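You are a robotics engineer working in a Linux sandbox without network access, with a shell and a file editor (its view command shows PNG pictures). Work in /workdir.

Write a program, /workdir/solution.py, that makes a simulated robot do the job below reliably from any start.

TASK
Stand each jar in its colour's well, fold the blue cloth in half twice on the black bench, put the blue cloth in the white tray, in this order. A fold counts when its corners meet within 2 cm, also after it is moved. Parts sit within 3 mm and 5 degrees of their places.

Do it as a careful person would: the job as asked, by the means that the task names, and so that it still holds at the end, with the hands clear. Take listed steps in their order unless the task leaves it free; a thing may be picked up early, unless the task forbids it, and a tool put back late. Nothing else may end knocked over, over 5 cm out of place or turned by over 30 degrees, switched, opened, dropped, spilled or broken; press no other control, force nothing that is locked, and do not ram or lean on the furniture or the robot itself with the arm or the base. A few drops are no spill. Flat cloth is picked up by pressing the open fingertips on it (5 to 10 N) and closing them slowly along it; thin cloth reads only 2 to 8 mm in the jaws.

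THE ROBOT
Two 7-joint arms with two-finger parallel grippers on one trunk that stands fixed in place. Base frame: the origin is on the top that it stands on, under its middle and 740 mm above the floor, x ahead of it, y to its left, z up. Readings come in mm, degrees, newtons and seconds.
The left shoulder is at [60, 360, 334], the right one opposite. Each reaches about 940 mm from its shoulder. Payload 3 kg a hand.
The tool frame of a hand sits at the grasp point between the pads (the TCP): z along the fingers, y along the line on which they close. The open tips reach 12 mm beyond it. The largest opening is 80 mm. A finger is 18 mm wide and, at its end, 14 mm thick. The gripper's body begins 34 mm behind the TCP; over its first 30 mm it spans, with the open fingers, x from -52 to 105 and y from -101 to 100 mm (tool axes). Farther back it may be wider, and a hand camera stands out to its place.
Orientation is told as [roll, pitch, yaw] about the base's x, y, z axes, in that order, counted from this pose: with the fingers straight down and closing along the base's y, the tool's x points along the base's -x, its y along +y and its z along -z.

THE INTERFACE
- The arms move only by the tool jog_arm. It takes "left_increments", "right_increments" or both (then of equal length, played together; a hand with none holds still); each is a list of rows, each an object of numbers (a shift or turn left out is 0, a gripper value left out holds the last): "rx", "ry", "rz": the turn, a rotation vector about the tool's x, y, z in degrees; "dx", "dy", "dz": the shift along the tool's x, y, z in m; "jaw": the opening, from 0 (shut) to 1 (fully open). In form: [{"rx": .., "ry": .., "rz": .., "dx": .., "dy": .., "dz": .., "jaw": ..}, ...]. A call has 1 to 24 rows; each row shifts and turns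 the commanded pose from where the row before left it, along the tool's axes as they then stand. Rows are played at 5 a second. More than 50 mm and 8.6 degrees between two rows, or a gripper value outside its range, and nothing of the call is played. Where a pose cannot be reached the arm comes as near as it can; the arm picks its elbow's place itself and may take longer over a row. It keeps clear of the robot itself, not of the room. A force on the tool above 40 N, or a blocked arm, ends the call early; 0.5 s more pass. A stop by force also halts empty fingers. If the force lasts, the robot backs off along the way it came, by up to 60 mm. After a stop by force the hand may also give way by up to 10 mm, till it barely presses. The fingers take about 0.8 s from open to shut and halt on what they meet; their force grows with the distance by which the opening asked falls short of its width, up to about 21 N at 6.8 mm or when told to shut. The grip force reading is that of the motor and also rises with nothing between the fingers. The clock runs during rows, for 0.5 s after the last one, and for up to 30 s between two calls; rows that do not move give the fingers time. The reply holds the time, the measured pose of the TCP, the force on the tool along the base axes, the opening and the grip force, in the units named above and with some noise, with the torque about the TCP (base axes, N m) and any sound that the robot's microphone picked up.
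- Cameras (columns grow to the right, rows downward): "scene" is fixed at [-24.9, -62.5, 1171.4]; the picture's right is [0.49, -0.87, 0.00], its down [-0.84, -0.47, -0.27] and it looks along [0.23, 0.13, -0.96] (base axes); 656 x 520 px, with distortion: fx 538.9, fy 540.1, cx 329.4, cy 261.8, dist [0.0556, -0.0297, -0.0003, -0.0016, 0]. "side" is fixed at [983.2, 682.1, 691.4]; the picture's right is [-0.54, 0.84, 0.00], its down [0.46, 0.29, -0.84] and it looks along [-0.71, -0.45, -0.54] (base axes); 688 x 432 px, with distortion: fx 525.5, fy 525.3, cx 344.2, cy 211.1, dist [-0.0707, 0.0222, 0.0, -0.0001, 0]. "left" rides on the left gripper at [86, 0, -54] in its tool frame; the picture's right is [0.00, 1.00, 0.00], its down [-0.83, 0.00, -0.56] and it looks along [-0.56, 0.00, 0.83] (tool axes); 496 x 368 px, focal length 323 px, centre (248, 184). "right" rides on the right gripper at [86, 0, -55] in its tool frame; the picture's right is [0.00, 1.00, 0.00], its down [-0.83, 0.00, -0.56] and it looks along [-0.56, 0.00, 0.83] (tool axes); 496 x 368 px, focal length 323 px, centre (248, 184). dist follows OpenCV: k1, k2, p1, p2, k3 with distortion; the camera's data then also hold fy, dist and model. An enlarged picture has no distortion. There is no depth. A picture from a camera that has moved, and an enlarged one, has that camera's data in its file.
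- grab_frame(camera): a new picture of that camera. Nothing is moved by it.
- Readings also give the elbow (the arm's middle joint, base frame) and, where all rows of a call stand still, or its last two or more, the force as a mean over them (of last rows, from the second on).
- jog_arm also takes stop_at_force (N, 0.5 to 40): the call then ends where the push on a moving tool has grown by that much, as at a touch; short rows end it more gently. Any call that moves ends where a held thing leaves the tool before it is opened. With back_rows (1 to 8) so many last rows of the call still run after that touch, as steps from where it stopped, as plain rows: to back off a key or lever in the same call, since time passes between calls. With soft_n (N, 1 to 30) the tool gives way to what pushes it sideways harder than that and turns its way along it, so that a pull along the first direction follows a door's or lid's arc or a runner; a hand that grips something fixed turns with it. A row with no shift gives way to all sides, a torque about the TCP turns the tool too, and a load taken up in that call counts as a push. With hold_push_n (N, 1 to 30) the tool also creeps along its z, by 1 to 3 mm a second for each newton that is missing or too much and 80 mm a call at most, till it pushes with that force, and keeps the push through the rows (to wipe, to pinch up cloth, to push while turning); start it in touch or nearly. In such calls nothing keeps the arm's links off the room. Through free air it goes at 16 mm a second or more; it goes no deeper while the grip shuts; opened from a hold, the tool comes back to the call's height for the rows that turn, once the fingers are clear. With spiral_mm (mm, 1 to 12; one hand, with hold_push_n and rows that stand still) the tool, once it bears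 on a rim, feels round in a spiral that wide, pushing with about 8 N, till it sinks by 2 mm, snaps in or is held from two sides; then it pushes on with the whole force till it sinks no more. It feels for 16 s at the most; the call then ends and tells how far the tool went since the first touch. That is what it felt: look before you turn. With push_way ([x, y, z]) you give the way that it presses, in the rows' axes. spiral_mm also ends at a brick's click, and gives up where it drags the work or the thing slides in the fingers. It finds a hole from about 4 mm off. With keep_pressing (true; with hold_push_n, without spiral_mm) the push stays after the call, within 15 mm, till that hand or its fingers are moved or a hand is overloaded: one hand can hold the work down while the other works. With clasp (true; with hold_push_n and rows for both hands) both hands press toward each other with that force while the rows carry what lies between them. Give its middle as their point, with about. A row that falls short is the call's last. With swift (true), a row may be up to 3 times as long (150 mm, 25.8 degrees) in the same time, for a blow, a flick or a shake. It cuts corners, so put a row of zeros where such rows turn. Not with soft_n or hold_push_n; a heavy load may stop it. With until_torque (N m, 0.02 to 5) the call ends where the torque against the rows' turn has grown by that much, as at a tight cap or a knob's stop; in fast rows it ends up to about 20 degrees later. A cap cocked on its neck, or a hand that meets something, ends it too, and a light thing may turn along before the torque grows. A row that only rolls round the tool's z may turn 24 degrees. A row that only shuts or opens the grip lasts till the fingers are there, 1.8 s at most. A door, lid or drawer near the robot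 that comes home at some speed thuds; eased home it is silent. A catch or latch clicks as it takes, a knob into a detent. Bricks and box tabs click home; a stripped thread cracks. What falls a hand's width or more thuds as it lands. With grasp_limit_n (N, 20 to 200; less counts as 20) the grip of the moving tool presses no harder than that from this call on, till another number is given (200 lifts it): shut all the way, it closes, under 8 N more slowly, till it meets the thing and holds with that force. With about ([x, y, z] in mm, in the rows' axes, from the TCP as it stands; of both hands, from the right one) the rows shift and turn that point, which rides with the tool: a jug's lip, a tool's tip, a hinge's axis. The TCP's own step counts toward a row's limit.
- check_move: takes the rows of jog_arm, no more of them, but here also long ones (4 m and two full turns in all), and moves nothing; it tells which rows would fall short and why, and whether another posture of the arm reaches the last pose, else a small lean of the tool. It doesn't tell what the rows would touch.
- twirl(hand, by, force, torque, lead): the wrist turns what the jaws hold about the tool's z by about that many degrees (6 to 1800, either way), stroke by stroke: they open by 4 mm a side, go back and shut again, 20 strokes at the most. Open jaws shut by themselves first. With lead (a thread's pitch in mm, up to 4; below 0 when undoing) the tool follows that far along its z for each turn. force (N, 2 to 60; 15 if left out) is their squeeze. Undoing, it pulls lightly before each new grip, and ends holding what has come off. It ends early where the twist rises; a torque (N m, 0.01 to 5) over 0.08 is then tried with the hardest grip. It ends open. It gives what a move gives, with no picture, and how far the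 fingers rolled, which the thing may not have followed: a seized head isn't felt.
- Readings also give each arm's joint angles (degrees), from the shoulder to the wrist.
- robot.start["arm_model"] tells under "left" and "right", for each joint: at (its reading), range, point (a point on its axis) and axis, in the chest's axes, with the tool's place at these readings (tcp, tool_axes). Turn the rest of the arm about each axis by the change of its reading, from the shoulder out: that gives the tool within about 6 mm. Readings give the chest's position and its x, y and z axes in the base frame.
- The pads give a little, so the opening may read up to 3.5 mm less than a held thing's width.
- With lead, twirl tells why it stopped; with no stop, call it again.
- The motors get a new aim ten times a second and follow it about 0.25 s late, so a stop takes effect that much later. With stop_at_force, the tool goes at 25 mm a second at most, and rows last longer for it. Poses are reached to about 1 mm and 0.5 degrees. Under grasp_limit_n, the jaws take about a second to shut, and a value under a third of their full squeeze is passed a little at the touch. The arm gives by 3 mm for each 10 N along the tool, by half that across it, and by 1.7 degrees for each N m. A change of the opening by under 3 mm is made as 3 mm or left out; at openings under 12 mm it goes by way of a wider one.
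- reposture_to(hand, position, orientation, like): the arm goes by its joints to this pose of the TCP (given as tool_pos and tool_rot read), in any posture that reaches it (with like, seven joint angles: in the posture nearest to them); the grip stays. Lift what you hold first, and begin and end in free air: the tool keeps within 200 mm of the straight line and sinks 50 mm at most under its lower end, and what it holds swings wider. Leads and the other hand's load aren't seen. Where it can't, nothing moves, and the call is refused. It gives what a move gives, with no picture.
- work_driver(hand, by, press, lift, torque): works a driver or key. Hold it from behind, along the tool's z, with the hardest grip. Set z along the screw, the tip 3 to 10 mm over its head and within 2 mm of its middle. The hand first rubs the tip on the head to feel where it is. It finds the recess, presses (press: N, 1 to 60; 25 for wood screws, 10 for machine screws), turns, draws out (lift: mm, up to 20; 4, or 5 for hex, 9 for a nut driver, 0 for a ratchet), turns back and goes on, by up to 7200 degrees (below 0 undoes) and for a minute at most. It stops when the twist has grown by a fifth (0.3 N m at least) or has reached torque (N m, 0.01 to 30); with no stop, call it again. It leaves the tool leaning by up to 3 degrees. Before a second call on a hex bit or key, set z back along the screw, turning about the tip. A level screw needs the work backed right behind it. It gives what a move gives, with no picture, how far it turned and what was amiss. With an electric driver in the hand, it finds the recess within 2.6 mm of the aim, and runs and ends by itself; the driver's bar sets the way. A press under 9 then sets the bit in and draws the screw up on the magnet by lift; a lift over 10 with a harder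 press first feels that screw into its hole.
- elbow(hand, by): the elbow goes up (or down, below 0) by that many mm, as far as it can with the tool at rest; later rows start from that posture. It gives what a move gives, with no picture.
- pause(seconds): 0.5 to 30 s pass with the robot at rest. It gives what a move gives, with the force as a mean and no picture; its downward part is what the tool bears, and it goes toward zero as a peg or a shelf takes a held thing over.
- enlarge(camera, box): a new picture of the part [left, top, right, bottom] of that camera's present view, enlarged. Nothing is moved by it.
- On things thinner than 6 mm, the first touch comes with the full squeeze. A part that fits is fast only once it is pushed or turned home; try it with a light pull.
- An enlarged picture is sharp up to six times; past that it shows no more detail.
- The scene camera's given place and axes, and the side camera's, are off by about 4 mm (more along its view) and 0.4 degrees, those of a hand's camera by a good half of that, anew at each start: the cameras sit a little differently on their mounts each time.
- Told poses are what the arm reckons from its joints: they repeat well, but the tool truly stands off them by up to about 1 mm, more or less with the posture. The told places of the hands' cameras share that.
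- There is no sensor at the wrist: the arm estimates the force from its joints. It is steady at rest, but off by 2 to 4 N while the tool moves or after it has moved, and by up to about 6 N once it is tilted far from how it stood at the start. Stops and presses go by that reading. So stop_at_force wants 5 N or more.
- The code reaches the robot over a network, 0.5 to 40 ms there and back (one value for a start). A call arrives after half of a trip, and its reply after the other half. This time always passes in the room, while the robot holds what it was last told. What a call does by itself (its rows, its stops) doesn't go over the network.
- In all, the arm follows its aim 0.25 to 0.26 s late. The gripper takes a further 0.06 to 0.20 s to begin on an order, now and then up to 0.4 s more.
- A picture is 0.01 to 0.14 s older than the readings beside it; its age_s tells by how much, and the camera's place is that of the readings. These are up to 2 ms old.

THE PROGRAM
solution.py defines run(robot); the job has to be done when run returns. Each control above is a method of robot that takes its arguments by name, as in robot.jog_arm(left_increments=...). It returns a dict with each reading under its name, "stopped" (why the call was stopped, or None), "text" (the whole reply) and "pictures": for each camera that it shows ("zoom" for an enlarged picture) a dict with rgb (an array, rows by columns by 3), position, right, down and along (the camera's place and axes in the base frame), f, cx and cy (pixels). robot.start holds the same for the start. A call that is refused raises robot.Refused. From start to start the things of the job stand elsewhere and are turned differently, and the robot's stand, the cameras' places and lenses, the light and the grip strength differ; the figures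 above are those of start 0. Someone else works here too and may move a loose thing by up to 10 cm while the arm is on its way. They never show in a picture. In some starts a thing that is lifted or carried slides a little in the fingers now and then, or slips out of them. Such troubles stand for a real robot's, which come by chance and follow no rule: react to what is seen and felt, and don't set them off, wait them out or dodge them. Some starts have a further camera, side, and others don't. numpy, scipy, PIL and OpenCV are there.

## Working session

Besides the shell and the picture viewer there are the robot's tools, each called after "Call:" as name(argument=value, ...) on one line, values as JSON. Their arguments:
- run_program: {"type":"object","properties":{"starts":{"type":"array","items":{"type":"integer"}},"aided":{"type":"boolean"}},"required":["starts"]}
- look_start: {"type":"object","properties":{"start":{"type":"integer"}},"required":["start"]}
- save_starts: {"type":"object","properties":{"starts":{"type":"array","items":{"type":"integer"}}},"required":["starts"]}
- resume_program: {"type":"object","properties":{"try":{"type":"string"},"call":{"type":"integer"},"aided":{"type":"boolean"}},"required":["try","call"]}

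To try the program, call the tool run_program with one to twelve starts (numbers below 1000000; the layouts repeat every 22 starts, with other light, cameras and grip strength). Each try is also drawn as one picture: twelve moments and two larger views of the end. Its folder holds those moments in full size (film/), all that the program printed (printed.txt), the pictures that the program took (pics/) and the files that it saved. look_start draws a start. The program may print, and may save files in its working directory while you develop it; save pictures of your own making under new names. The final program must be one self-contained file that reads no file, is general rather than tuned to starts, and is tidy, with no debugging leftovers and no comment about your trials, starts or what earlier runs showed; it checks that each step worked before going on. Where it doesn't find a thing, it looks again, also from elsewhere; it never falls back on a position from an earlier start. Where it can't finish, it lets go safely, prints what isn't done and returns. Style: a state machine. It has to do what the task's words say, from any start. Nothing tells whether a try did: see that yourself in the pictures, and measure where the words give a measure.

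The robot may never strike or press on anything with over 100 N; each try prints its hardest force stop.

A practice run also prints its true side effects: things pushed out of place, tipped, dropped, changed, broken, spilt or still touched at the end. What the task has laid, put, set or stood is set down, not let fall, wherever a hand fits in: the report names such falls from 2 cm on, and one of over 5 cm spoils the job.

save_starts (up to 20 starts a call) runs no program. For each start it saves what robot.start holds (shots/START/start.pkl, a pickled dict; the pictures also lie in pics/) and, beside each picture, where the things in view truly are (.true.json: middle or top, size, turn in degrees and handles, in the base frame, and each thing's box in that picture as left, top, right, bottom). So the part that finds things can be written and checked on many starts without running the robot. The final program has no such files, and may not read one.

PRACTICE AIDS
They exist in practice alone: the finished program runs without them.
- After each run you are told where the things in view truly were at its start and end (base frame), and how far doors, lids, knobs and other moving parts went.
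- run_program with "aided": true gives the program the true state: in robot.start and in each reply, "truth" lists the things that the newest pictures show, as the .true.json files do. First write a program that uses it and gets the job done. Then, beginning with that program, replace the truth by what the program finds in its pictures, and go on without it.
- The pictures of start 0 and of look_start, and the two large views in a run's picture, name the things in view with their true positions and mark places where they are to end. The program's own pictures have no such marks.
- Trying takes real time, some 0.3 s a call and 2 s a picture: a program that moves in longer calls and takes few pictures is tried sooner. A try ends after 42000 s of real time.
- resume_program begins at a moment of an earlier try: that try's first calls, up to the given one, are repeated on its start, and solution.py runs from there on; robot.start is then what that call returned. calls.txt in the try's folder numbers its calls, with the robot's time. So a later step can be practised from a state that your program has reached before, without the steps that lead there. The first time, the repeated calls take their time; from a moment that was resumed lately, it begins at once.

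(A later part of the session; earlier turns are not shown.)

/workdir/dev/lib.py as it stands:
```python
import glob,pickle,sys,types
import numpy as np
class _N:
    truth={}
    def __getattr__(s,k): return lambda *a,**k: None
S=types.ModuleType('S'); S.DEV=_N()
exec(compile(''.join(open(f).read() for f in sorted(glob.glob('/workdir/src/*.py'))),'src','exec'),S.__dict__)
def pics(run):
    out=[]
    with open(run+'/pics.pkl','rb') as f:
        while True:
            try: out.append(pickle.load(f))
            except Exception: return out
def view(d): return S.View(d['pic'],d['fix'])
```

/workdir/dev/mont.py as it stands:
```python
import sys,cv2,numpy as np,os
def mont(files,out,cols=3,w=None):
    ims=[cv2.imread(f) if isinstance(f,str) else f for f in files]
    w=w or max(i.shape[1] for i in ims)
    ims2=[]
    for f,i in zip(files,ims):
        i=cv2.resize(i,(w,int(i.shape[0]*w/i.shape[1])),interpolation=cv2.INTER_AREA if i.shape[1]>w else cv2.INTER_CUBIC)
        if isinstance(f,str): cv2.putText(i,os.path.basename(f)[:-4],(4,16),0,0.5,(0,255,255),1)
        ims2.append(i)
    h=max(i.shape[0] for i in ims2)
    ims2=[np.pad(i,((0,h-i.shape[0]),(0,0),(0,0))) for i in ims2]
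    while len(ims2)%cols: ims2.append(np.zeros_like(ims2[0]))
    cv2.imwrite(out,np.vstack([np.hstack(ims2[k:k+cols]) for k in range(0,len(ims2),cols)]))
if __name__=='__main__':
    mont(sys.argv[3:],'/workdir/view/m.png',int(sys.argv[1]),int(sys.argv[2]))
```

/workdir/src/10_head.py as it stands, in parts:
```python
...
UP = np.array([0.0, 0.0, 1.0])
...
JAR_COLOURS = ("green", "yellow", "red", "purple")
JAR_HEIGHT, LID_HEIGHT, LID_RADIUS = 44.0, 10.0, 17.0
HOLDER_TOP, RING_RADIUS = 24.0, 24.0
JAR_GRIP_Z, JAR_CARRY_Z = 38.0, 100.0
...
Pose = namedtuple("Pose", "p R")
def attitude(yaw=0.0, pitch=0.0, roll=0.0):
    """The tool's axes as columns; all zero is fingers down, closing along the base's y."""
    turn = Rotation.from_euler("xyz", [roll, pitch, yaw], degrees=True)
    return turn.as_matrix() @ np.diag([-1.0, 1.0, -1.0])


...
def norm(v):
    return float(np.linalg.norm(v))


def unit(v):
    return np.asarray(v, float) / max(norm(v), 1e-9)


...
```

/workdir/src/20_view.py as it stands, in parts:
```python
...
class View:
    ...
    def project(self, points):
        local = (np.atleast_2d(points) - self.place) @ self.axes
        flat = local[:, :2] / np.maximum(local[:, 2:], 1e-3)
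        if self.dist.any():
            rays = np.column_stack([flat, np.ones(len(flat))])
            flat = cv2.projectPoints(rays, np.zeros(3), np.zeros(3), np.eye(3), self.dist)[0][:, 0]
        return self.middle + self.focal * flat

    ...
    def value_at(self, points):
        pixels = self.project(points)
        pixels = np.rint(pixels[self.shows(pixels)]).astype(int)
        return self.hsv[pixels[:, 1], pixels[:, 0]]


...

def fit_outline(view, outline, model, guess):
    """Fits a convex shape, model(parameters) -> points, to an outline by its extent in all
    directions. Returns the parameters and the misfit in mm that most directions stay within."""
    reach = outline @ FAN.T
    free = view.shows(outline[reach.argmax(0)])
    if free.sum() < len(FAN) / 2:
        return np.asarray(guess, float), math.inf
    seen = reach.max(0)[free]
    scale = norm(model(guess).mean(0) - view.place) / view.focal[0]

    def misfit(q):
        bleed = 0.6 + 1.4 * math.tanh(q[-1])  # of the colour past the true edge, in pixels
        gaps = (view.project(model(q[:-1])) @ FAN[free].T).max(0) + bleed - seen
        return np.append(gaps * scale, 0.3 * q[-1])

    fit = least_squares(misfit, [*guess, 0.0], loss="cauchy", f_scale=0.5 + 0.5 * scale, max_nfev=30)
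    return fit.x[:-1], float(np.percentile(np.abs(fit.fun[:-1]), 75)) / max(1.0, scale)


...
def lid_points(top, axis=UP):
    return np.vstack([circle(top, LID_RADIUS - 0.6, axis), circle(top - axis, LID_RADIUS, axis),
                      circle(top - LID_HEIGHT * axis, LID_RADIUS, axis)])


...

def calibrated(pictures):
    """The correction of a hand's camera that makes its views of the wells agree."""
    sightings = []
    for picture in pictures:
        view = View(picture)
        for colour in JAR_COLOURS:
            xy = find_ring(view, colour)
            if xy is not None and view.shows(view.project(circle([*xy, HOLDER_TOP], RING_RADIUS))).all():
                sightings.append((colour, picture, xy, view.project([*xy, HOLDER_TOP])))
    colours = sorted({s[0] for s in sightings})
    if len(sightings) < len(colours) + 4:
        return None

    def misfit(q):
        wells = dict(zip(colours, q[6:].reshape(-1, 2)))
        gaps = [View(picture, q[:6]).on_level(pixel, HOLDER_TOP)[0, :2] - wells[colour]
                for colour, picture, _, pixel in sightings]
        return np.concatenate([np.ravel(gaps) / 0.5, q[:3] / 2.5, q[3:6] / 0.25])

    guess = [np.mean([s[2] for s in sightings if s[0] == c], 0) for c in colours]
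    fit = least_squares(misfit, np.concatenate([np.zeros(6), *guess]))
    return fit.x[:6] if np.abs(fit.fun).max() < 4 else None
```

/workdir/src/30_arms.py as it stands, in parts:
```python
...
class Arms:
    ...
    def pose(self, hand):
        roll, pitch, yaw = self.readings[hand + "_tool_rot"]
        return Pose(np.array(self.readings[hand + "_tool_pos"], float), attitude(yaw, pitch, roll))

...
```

```bash
cd /workdir; for s in 18 21 13; do echo == $s; sed -E 's/ R \[[^q]*q\[[^]]*\]//' runs/007_start$s/log.txt | grep -v '^  pic' | grep -E -B1 -A1 'force|check|NO WAY|left the|slip|None' | cut -c1-210 | head -24; done; echo; grep -E 'check|fix' runs/007_start2/log.txt | cut -c1-200; sed -E 's/ R \[[^q]*q\[[^]]*\]//' runs/007_start0/log.txt | sed -n 10,32p | cut -c1-150
```

```text
== 18
{'green': array([196. , -28.9]), 'yellow': array([196.3, -89.4]), 'red': array([ 196.6, -149.7]), 'purple': array([ 196.8, -210. ])}
   check left hand would fall short: row 2, 3, 4, 5 (row 2: joint 4 at its end (1 is at the shoulder); short by 8.0 mm and 1.0 degrees; another posture of the 
   check left hand would fall short: row 2, 4, 5 (row 2: joint 4 at its end (1 is at the shoulder); short by 8.0 mm and 2.0 degrees; another posture of the arm
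   check left hand would fall short: row 2, 4, 5 (row 2: joint 4 at its end (1 is at the shoulder); short by 9.0 mm and 1.0 degrees; another posture of the arm
   check left hand would fall short: row 2, 4 (row 2: joint 4 at its end (1 is at the shoulder); short by 10.0 mm and 4.0 degrees; another posture of the arm r
   check left hand would fall short: row 2, 4, 5 (row 2: joint 4 at its end (1 is at the shoulder); short by 10.0 mm and 1.0 degrees; another posture of the ar
   check left hand would fall short: row 2, 3, 4 (row 2: joint 4 at its end (1 is at the shoulder); short by 7.0 mm and 3.0 degrees; another posture of the arm
NO WAY green
  t13.2 (16s) L [457,31,80][0,0,-90] F[-1,0,0] o60.0 q[12,24,26,133,-22,27,-35] 
--
  t20.2 (5s) L [198,-89,66][0,0,-120] F[-1,0,1] o33.2 q[34,23,34,141,-34,23,-23] 
  t21.9 (10s) L [198,-90,44][0,0,-120] F[-2,0,1] o33.2 q[37,26,30,139,-38,22,-20] stopped in row 7 (left hand): the force on the tool passed its limit at 40 N (the readings are from after the stop); the command
  t22.8 (4s) L [198,-90,44][0,0,-120] F[-2,0,0] o46.0 q[37,26,30,139,-38,22,-20] 
--
{'rough paste jar': ([277.0, -219.0, 22.0], 0), 'coarse paste jar': ([246.0, -307.0, 22.0], 0), 'medium paste jar': ([197.0, -90.0, 28.0], 0), 'fine paste jar': ([166.0, 131.0, 22.0], 0)}
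   check left hand would fall short: row 3, 4, 5, 6 (row 3: the arm would meet the robot's body; short by 80.0 mm and 0.0 degrees; another posture of the arm r
   check left hand would fall short: row 3, 4, 5, 6 (row 3: the arm would meet the robot's body; short by 80.0 mm and 0.0 degrees; another posture of the arm r
  t26.2 (10s) L [246,-308,80][0,0,-120] F[-1,0,2] o60.0 q[48,50,32,90,-32,50,-28] 
--
  t32.9 (4s) L [197,-147,66][0,0,-120] F[-1,1,2] o33.0 q[38,30,33,130,-34,29,-21] 
  t34.1 (6s) L [197,-148,60][0,0,-120] F[-1,1,0] o32.8 q[39,30,33,130,-35,28,-21] stopped in row 4 (left hand): the force on the tool changed by as much as was asked; the commanded pose now lies on the row's li
  t52.8 (106s) L [196,-142,44][0,0,-118] F[0,2,11] o32.8 q[41,32,30,130,-36,27,-17] 
ng: 80.0
right_gripper_force: 0.1
== 21
  t21.9 (5s) L [195,-32,67][0,0,-120] F[1,0,-2] o33.8 q[28,17,36,151,-33,18,-25] 
  t23.1 (5s) L [196,-31,59][0,0,-120] F[2,0,0] o33.8 q[30,18,34,151,-35,17,-24] stopped in row 4 (left hand): the force on the tool changed by as much as was asked; the commanded pose now lies on the row's line
  t26.5 (17s) L [196,-30,44][0,0,-120] F[3,0,2] o33.8 q[34,21,29,150,-41,15,-20] stopped in row 3 (left hand): it sank and bears again, or is held from two sides; the commanded pose is now the measured one
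--
  t38.1 (4s) L [196,-90,66][0,0,-120] F[3,-1,0] o32.9 q[30,24,38,140,-37,25,-21] 
  t40.0 (11s) L [197,-90,44][0,0,-120] F[0,0,0] o32.9 q[33,28,34,139,-41,23,-18] stopped in row 7 (left hand): the force on the tool changed by as much as was asked; the commanded pose now lies on the row's lin
  t40.9 (5s) L [197,-90,44][0,0,-120] F[0,0,0] o45.8 q[33,28,34,139,-41,23,-18] 
--
  t51.7 (5s) L [195,-148,66][0,0,-120] F[2,0,0] o32.9 q[35,31,37,130,-38,30,-18] 
  t53.0 (7s) L [196,-148,58][0,0,-120] F[3,-2,0] o32.9 q[36,32,36,129,-40,30,-17] stopped in row 4 (left hand): the force on the tool changed by as much as was asked; the commanded pose now lies on the row's li
  t71.5 (110s) L [196,-145,44][0,0,-118] F[0,-1,8] o32.9 q[37,33,34,129,-40,28,-15] 
--
right_opening: 79.9
right_gripper_force: 0.1
right_joint angles: [4.0, -25.0, -12.6, 116.0, -5.4, 88.5, -7.4]
--
  t83.2 (5s) L [198,-209,66][0,0,-120] F[1,0,0] o32.9 q[40,38,36,117,-37,37,-19] 
  t84.2 (5s) L [200,-210,63][0,0,-120] F[2,-1,-1] o32.6 q[40,38,35,116,-37,37,-19] stopped in row 3 (left hand): the force on the tool changed by as much as was asked; the commanded pose now lies on the row's l
  t92.9 (62s) L [201,-207,45][0,1,-120] F[2,1,0] o32.6 q[42,40,33,116,-39,36,-18] stopped in row 3 (left hand): it sank and bears again, or is held from two sides; the commanded pose is now the measured one
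== 13
  t22.4 (5s) L [196,-29,67][0,0,-120] F[2,1,1] o32.4 q[30,16,34,152,-30,17,-27] 
  t24.2 (9s) L [196,-29,44][0,0,-120] F[2,0,3] o32.4 q[35,20,28,150,-37,15,-22] stopped in row 7 (left hand): the force on the tool changed by as much as was asked; the commanded pose now lies on the row's line
  t25.1 (4s) L [196,-29,44][0,0,-120] F[2,0,2] o46.5 q[35,20,28,150,-37,15,-22] 
--
  t35.6 (6s) L [197,-89,66][0,0,-120] F[1,0,0] o32.7 q[32,24,36,141,-36,24,-21] 
  t37.4 (10s) L [197,-88,44][0,0,-120] F[1,0,0] o32.7 q[35,27,32,139,-40,22,-18] stopped in row 7 (left hand): the force on the tool passed its limit at 40 N (the readings are from after the stop); the commande
  t38.3 (4s) L [197,-88,45][0,0,-120] F[1,0,1] o45.8 q[35,27,32,139,-40,22,-18] 
--
{'rough paste jar': ([379.0, -88.0, 22.0], 0), 'coarse paste jar': ([198.0, -287.0, 22.0], 0), 'medium paste jar': ([196.0, -90.0, 28.0], 0), 'fine paste jar': ([195.0, -30.0, 28.0], 0)}
   check left hand would fall short: row 3, 4, 5, 6 (row 3: the arm would meet the robot's body; short by 80.0 mm and 0.0 degrees; another posture of the arm r
   check left hand would fall short: row 2, 3, 4, 5, 6 (row 2: the arm would meet the other arm; short by 25.0 mm and 8.0 degrees; another posture of the arm r
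  t42.1 (14s) L [199,-287,80][0,0,-120] F[2,0,1] o59.8 q[42,49,41,98,-41,49,-18] 
--
  t49.2 (5s) L [196,-147,66][0,0,-120] F[2,1,1] o32.9 q[30,33,42,129,-43,32,-16] 
  t51.1 (9s) L [196,-148,44][0,0,-120] F[3,-3,1] o32.9 q[33,36,38,128,-46,31,-14] stopped in row 7 (left hand): the force on the tool changed by as much as was asked; the commanded pose now lies on the row's li
  t52.1 (5s) L [195,-147,44][0,0,-120] F[2,0,0] o46.0 q[33,36,38,128,-46,31,-13] 
--
  t62.9 (6s) L [198,-210,65][0,0,-120] F[2,1,1] o33.1 q[36,40,40,116,-42,38,-16] 
  t64.0 (6s) L [198,-209,61][0,0,-120] F[3,0,0] o32.9 q[36,41,39,116,-42,38,-16] stopped in row 3 (left hand): the force on the tool changed by as much as was asked; the commanded pose now lies on the row's lin
  t67.2 (22s) L [197,-209,44][0,0,-120] F[2,1,3] o32.9 q[38,42,38,116,-44,37,-15] stopped in row 3 (left hand): it sank and bears again, or is held from two sides; the commanded pose is now the measured one

   check left hand would fall short: row 1 (row 1: the arm would meet the other arm; short by 14.0 mm and 23.0 degrees; no clear posture reaches the last pose 
fix {'left': None}
  pic 3 left [[286, 163, 1], [239, 288, 1], [284, 389, 1], [322, 305, 61]] 61.0 0.26
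fix {'left': array([ 0.2,  0.8,  0.8,  0.1,  0. , -0. ])}
{'green': array([195.1, -30. ]), 'yellow': array([194.9, -90.4]), 'red': array([ 194.8, -150.8]), 'purple': array([ 194.7, -211.1])}
  t14.7 (11s) L [329,-69,80][0,0,-90] F[0,1,0] o60.1 q[19,25,35,134,-30,28,-11] 
  pic 4 left [[286, 163, 1], [239, 288, 1], [284, 389, 1], [322, 305, 61]] 61.0 0.26
green [329.5 -70.1]
  t15.6 (4s) L [328,-71,60][0,0,-90] F[0,1,1] o60.1 q[22,28,32,133,-34,26,-8] 
  t17.1 (4s) L [330,-70,39][0,0,-90] F[0,1,1] o60.1 q[25,31,29,132,-37,24,-6] 
  pic 5 left [[286, 163, 1], [239, 288, 1], [284, 389, 1], [322, 305, 61]] 61.0 0.26
between [329.4 -70. ]
  t18.3 (6s) L [330,-70,39][0,0,-90] F[0,1,1] o32.9 q[25,31,29,132,-37,24,-6] 
  pic 6 left [[286, 163, 1], [239, 288, 1], [284, 389, 1], [322, 305, 61]] 61.0 0.26
  t19.2 (6s) L [330,-70,101][0,0,-90] F[-1,1,0] o32.9 q[18,22,38,135,-27,30,-13] 
  pic 7 left [[286, 163, 1], [239, 288, 1], [284, 389, 1], [322, 305, 61]] 61.0 0.26
  t20.8 (7s) L [196,-30,75][0,0,-120] F[0,1,2] o32.8 q[19,17,45,151,-36,20,-23] 
  pic 8 left [[286, 163, 1], [239, 288, 1], [284, 389, 1], [322, 305, 61]] 61.0 0.26
ring [195.1 -31. ]
  t21.5 (5s) L [196,-30,66][0,0,-120] F[0,0,3] o32.8 q[21,18,42,151,-40,20,-21] 
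  t23.4 (11s) L [196,-30,44][0,0,-120] F[-1,1,4] o32.8 q[27,22,35,149,-47,18,-15] stopped in row 7 (left hand): the force on the tool changed by as mu
  pic 9 left [[286, 163, 1], [239, 288, 1], [284, 389, 1], [322, 305, 61]] 61.0 0.26
  t24.3 (4s) L [196,-30,44][0,0,-120] F[-1,0,2] o45.6 q[27,23,35,149,-47,18,-15] 
  t25.4 (3s) L [196,-30,130][0,0,-120] F[-1,0,0] o45.6 q[2,2,69,154,-4,25,-46] 
  pic 10 left [[286, 163, 1], [239, 288, 1], [284, 389, 1], [322, 305, 61]] 61.0 0.26
```

```bash
cd /workdir/dev; python3 - <<'EOF'
from lib import *
from mont import mont
ims=[]
for s,idx in ((21,(5,6,7,8,9)),(21,(13,14,15,16,17)),(4,(25,26,27,28,29))):
    P=pics(f'/workdir/runs/007_start{s}')
    for i in idx:
        ims.append(P[i]['pic']['rgb'][:,:,::-1].copy())
mont(ims,'/workdir/view/m.png',5,400)
import glob
for r in sorted(glob.glob('/workdir/runs/007_*')):
    o=[]
    for d in pics(r):
        if d['cam']=='left' and 28<d['read']['left_opening']<36 and d['read']['left_tool_pos'][2]>70:
            p=np.array(d['read']['left_tool_pos'])
            J=[t for t in d['truth'] if 'jar' in t['name'] and t['centre'][2]>35]
            if J: o.append(((np.array(J[0]['centre'])-p).round().astype(int).tolist(),J[0]['tilt']))
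    print(r[-7:],str(o).replace(' ',''))
EOF
```

```text
_start0 [([0,1,-17],0),([0,0,-16],0),([1,1,-16],0),([1,1,-16],0),([0,5,-16],0),([2,3,-16],0),([0,1,-16],0),([1,1,-17],0)]
_start1 [([1,0,-16],0),([0,1,-16],0),([0,-2,-16],1),([0,-1,-16],0),([0,1,-17],0),([0,1,-16],0),([1,0,-16],1),([1,0,-16],1)]
start13 [([0,-2,-16],0),([0,-2,-17],0),([0,-3,-16],0),([-1,-2,-16],0),([0,-1,-16],0),([-1,0,-16],0),([0,-2,-16],0),([0,-2,-16],0)]
start18 [([-1,-1,-16],0),([-1,-1,-16],0),([-1,1,-16],0),([-1,1,-16],0),([-1,0,-16],0),([-1,0,-16],0)]
_start2 []
start20 [([0,1,-16],0),([0,0,-17],0),([1,0,-16],0),([0,0,-15],0),([0,2,-16],0),([1,1,-16],0),([1,2,-16],0),([1,1,-17],0)]
start21 [([0,0,-16],0),([0,0,-16],0),([0,-1,-16],0),([0,-1,-16],0),([1,-1,-16],0),([-1,0,-16],0),([0,0,-17],0),([-1,-1,-17],0)]
_start3 [([0,0,-16],0),([1,0,-16],0),([1,-6,-15],1),([-2,-6,-15],1),([1,1,-16],0),([1,1,-16],0),([0,0,-16],0),([1,-1,-16],0)]
_start4 [([0,0,-16],0),([-1,0,-16],0),([-1,0,-15],0),([0,0,-16],0),([0,0,-16],0),([0,0,-16],0),([0,2,-14],6),([1,2,-14],6)]
_start5 [([0,0,-16],0),([-1,0,-16],0),([0,-1,-16],0),([-1,0,-15],0),([0,0,-16],0),([0,0,-16],0),([0,-1,-15],1),([-1,-1,-16],0)]
_start6 [([0,0,-17],0),([0,0,-17],0),([0,0,-16],0),([0,0,-16],0),([0,1,-16],0),([1,1,-16],0),([0,0,-16],0),([0,0,-16],0)]
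_start9 [([0,0,-15],0),([0,0,-15],0),([-1,0,-16],0),([0,0,-16],0),([0,1,-17],0),([0,1,-16],0),([0,1,-16],1),([0,1,-16],1)]
```

View /workdir/view/m.png

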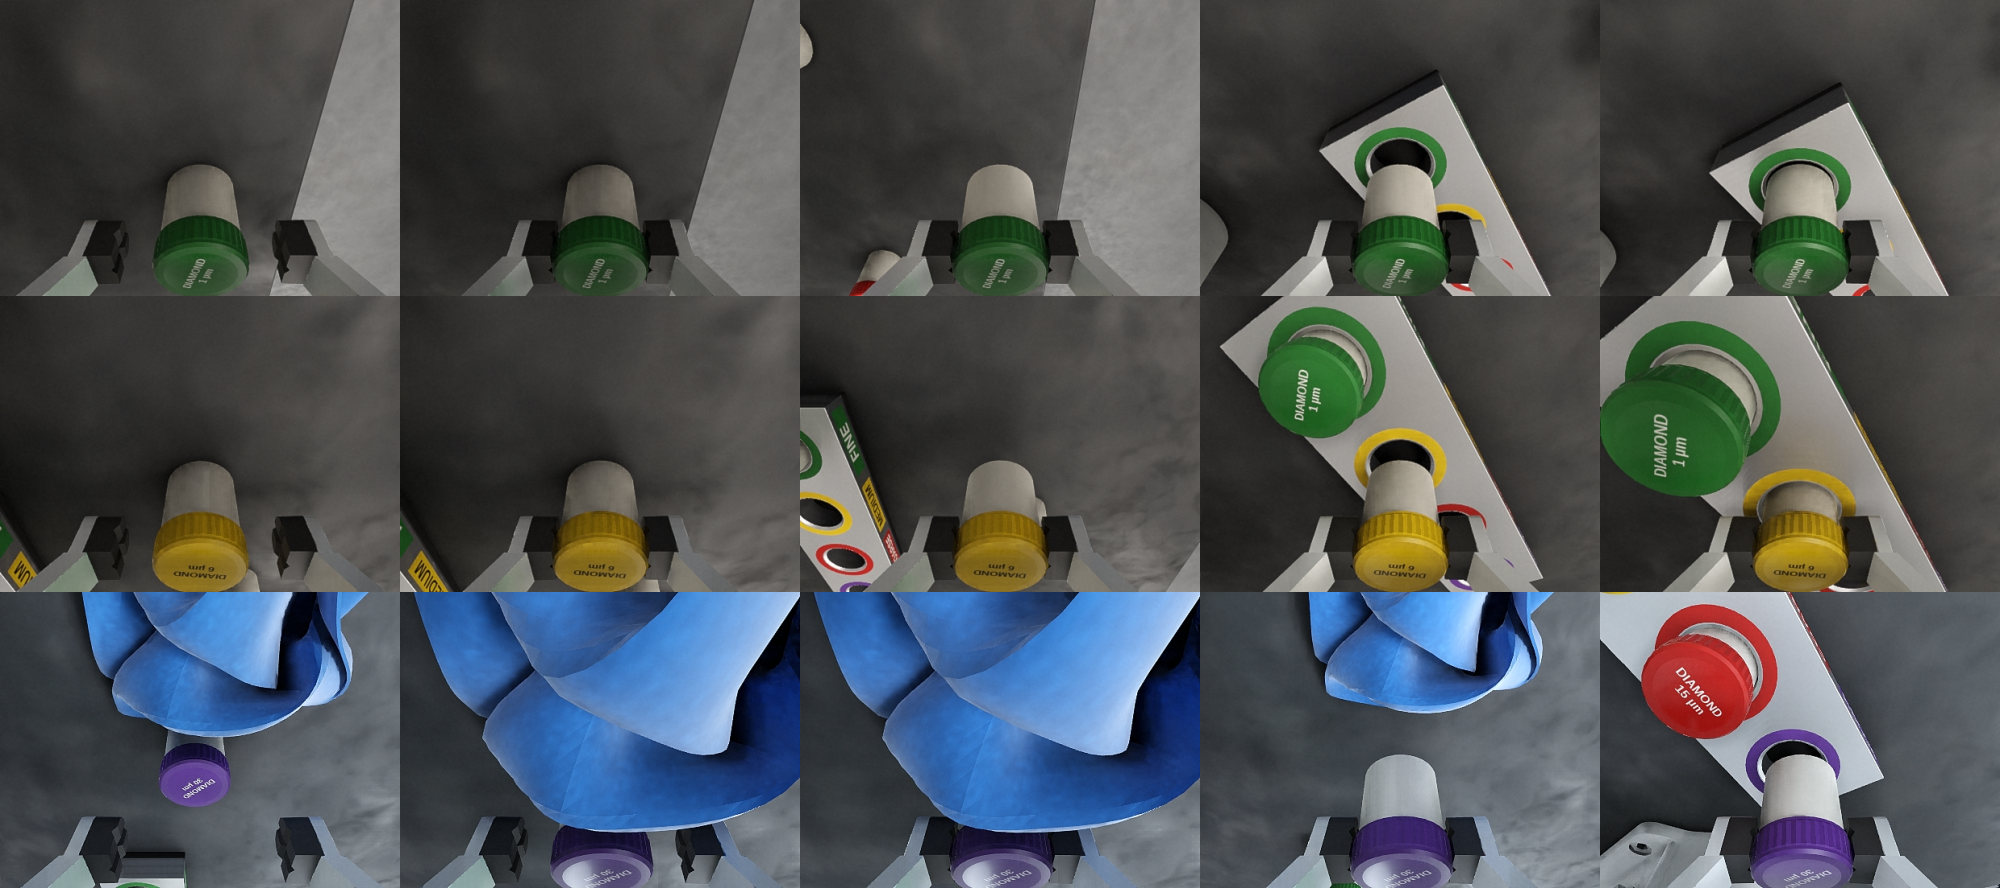

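```bash
cd /workdir; python3 - <<'EOF'
s=open('src/20_view.py').read()
s=s.replace('''def fit_outline(view, outline, model, guess):
    """Fits a convex shape, model(parameters) -> points, to an outline by its extent in all
    directions. Returns the parameters and the misfit in mm that most directions stay within."""''','''def fit_outline(view, outline, model, guess, extra=lambda q: ()):
    """Fits a convex shape, model(parameters) -> points, to an outline by its extent in all
    directions; extra(parameters) gives further errors to keep small. Returns the parameters
    and the misfit in mm that most directions stay within."""''')
s=s.replace("return np.append(gaps * scale, 0.3 * q[-1])","return np.concatenate([gaps * scale, extra(q[:-1]), [0.3 * q[-1]]])")
s=s.replace("np.abs(fit.fun[:-1]), 75)","np.abs(fit.fun[:len(seen)]), 75)")
s=s.replace('''def calibrated(''','''def find_held_jar(view, colour, pose):
    """The middle of the foot and the upward axis of the jar in the fingers, or None."""
    across = pose.R[:, 1]
    near = np.cross(across, UP) * np.sign(np.cross(across, UP) @ (view.place - pose.p))
    expected = pose.p + (JAR_HEIGHT - JAR_GRIP_Z) * UP
    pixel = view.project(expected)[0]
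    outlines = [o for o in view.outlines(colour, 120) if norm(o.mean(0) - pixel) < 70]
    if not outlines:
        return None

    def placed(q):
        lean = math.radians(q[3])
        return expected + q[0] * near + q[1] * across + q[2] * UP, UP * math.cos(lean) - near * math.sin(lean)

    def foot_edge(q, length=JAR_HEIGHT):
        top, axis = placed(q)
        return top - length * axis + BODY_RADIUS * unit(near - (near @ axis) * axis)

    outline, model = max(outlines, key=len), lambda q: lid_points(*placed(q))
    q, misfit = fit_outline(view, outline, model, np.zeros(4), lambda q: [q[3]])
    if misfit > 1.5:
        return None
    lengths = np.arange(JAR_HEIGHT - 14, JAR_HEIGHT + 14, 0.5)
    brightness = view.value_at([foot_edge(q, length) for length in lengths])[:, 2]
    if len(brightness) == len(lengths):
        dark = np.flatnonzero(brightness < 0.7 * np.median(brightness[:8]))
        if len(dark) and dark[0] > 8:
            row = view.project(foot_edge(q, lengths[dark[0]] - 0.25))[0, 1]
            q, _ = fit_outline(view, outline, model, q,
                               lambda q: [0.1 * q[3]] + [0.3 * (view.project(foot_edge(q))[0, 1] - row)] * 6)
    top, axis = placed(q)
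    return top - JAR_HEIGHT * axis, axis


def calibrated(''')
open('src/20_view.py','w').write(s)
s=open('src/10_head.py').read().replace('JAR_HEIGHT, LID_HEIGHT, LID_RADIUS = 44.0, 10.0, 17.0','JAR_HEIGHT, LID_HEIGHT, LID_RADIUS, BODY_RADIUS = 44.0, 10.0, 17.0, 15.5')
open('src/10_head.py','w').write(s)
EOF
cd dev; cat > t_held.py <<'EOF'
from lib import *
C=dict(rough='purple',coarse='red',medium='yellow',fine='green')
E=[]
for r in sorted(glob.glob('/workdir/runs/'+sys.argv[1]+'_*')):
    o=[]
    for d in pics(r):
        R=d['read']
        if d['cam']=='left' and 28<R['left_opening']<36 and R['left_tool_pos'][2]>66:
            ro=R['left_tool_rot']; pose=S.Pose(np.array(R['left_tool_pos']),S.attitude(ro[2],ro[1],ro[0]))
            J=[t for t in d['truth'] if 'jar' in t['name'] and t['centre'][2]>35]
            if not J: continue
            h=S.find_held_jar(view(d),C[J[0]['name'].split()[0]],pose)
            if h is None: o.append(None); continue
            c=h[0]+22*h[1]; e=pose.R.T@(c-J[0]['centre']); off=pose.R.T@(c-pose.p); tilt=np.degrees(np.arcsin(h[1]@pose.R[:,0]))
            o.append('%.1f,%.1f/%.0f(%d)'%(off[0],off[1],tilt,J[0]['tilt'])); E.append([*e,tilt])
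    print(r[-7:],o)
print(np.mean(E,0),np.std(E,0))
EOF
python3 t_held.py 007
```

```text
_start0 ['-0.4,-1.0/3(0)', '-0.5,-0.4/3(0)', '1.0,-0.3/2(0)', '0.6,-0.5/3(0)', '3.4,-0.7/2(0)', '3.2,-0.5/3(0)', '-1.0,-0.9/3(0)', '-1.3,-0.6/2(0)']
_start1 ['-3.0,0.2/1(0)', '0.4,0.5/3(0)', '-2.1,0.6/4(1)', '-1.8,0.0/3(0)', '1.2,0.5/3(0)', '0.5,0.2/3(0)', '0.6,0.3/3(1)', '0.4,0.2/3(1)']
start13 ['-2.3,-0.5/4(0)', '-3.0,-0.5/4(0)', '-2.1,-0.7/3(0)', '-2.6,-0.7/3(0)', '-1.5,-0.7/3(0)', '-1.2,-0.6/3(0)', '-1.8,-1.0/4(0)', '-3.0,-0.2/3(0)']
start18 ['-0.9,-0.1/4(0)', '-1.1,-0.3/3(0)', '0.4,-0.7/3(0)', '-0.0,-0.4/3(0)', '-1.6,-0.5/3(0)', '-1.5,-0.5/3(0)']
_start2 []
start20 ['-2.5,0.2/2(0)', '-1.6,0.9/3(0)', '-1.2,0.7/3(0)', '-1.8,0.5/3(0)', '-0.7,0.2/2(0)', '-0.6,0.6/3(0)', '-1.6,0.8/3(0)', '-1.2,0.9/1(0)']
start21 ['-3.9,-0.2/3(0)', '-2.8,-0.2/3(0)', '-1.7,0.1/4(0)', '-3.0,-0.0/4(0)', '-1.8,-0.2/4(0)', '-2.2,-0.5/4(0)', '-3.0,-0.0/4(0)', '-3.3,-0.3/3(0)']
_start3 ['-7.4,1.1/-4(0)', '-1.1,0.4/1(0)', '-6.1,0.8/5(1)', '-5.3,0.4/5(1)', '1.7,0.5/3(0)', '1.7,0.5/4(0)', '-4.0,0.4/0(0)', '-1.1,0.7/2(0)']
_start4 ['-0.7,0.5/4(0)', '-0.9,-0.1/4(0)', '-0.3,0.2/4(0)', '-0.5,0.2/4(0)', '0.7,0.3/4(0)', '0.1,0.3/3(0)', '-2.0,0.1/-5(6)', '1.3,0.0/-2(6)']
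_start5 ['-1.3,0.1/4(0)', '-1.2,-0.4/3(0)', '-1.2,-0.2/3(0)', '-1.2,-0.5/3(0)', '-0.7,-0.3/3(0)', '-0.4,-0.3/3(0)', '-1.8,-0.3/3(1)', '-2.4,-0.6/3(0)']
_start6 ['-1.8,-1.3/3(0)', '-1.8,-1.0/4(0)', '-1.3,-0.8/3(0)', '-1.5,-1.0/4(0)', '-0.5,-0.8/3(0)', '-0.2,-0.9/3(0)', '-2.0,-0.8/2(0)', '-3.0,-1.1/2(0)']
_start9 ['-1.7,-0.2/2(0)', '-1.1,-0.3/3(0)', '0.1,-0.7/4(0)', '-0.3,-0.4/4(0)', '1.2,-0.5/4(0)', '0.5,-0.7/4(0)', '0.4,-0.6/3(1)', '0.3,-0.1/3(1)']
[-1.10005467 -0.15216178  0.64548773  2.88821275] [1.29746961 0.58895673 1.55601634 1.46528156]
```

```bash
cd /workdir; ls; ls src dev runs; cat src/10_head.py
```

```text
dev
pics
runs
shots
solution.py
src
start0
view
dev:
__pycache__
base.py
build.py
devlog.py
lib.py
mont.py
t_cal.py
t_col.py
t_held.py
t_lid.py
t_lid2.py
x1.py

runs:
003_start0
004_start12
005_start12
005_start13
005_start15
005_start2
006_start0
006_start13
006_start18
006_start2
006_start20
006_start21
006_start4
006_start9
007_start0
007_start1
007_start13
007_start18
007_start2
007_start20
007_start21
007_start3
007_start4
007_start5
007_start6
007_start9

src:
10_head.py
20_view.py
30_arms.py
"""Stand the jars in their wells, fold the blue cloth twice and put it in the tray.

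Lengths are mm, angles degrees, and places are in the robot's base frame, whose z = 0 is the
bench top. The job is a state machine (class Job): every state does one step, checks it and
names the state that follows.
"""
import math
from collections import Counter, namedtuple

import cv2
import numpy as np
from scipy.optimize import least_squares
from scipy.spatial.transform import Rotation, Slerp

HANDS = ("left", "right")
OTHER = {"left": "right", "right": "left"}
SIDE = {"left": 1.0, "right": -1.0}

FULL_OPENING = 80.0
TIP = 12.0                                   # how far the fingertips reach beyond the TCP
CAMERA_PLACE = np.array([86.0, 0.0, -54.0])  # of a hand's camera, in tool axes
CAMERA_LEAN = 34.0                           # the tool's pitch at which it looks straight down
UP = np.array([0.0, 0.0, 1.0])

HUES = {"green": 123.0, "yellow": 49.0, "red": 2.0, "purple": 271.0, "blue": 214.0}
JAR_COLOURS = ("green", "yellow", "red", "purple")
JAR_HEIGHT, LID_HEIGHT, LID_RADIUS, BODY_RADIUS = 44.0, 10.0, 17.0, 15.5
HOLDER_TOP, RING_RADIUS = 24.0, 24.0
JAR_GRIP_Z, JAR_CARRY_Z = 38.0, 100.0


class Trouble(Exception):
    """A step did not go as meant; the state machine lets go and starts that part afresh."""


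# ---------------------------------------------------------------- geometry

Pose = namedtuple("Pose", "p R")


def attitude(yaw=0.0, pitch=0.0, roll=0.0):
    """The tool's axes as columns; all zero is fingers down, closing along the base's y."""
    turn = Rotation.from_euler("xyz", [roll, pitch, yaw], degrees=True)
    return turn.as_matrix() @ np.diag([-1.0, 1.0, -1.0])


def at(xy, z, R):
    return Pose(np.array([xy[0], xy[1], z], float), R)


def shifted(pose, by):
    return Pose(pose.p + by, pose.R)


def norm(v):
    return float(np.linalg.norm(v))


def unit(v):
    return np.asarray(v, float) / max(norm(v), 1e-9)


def heading(v):
    return math.degrees(math.atan2(v[1], v[0]))


def towards(angle):
    return np.array([math.cos(math.radians(angle)), math.sin(math.radians(angle))])


def wrapped(angle):
    return (angle + 180.0) % 360.0 - 180.0


def angle_between(R, S):
    return math.degrees(Rotation.from_matrix(R.T @ S).magnitude())


def looking_at(point, distance, yaw, pitch=CAMERA_LEAN):
    """The tool pose whose camera has the point in the middle of its picture."""
    R = attitude(yaw, pitch)
    lean = math.radians(CAMERA_LEAN)
    along = R @ np.array([-math.sin(lean), 0.0, math.cos(lean)])
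    return Pose(np.asarray(point, float) - distance * along - R @ CAMERA_PLACE, R)


def circle(centre, radius, axis=UP, count=48):
    first = unit(np.cross(axis, [0.36, 0.48, 0.8]))
    angles = np.linspace(0, 2 * np.pi, count, endpoint=False)[:, None]
    return centre + radius * (np.cos(angles) * first + np.sin(angles) * np.cross(axis, first))
```

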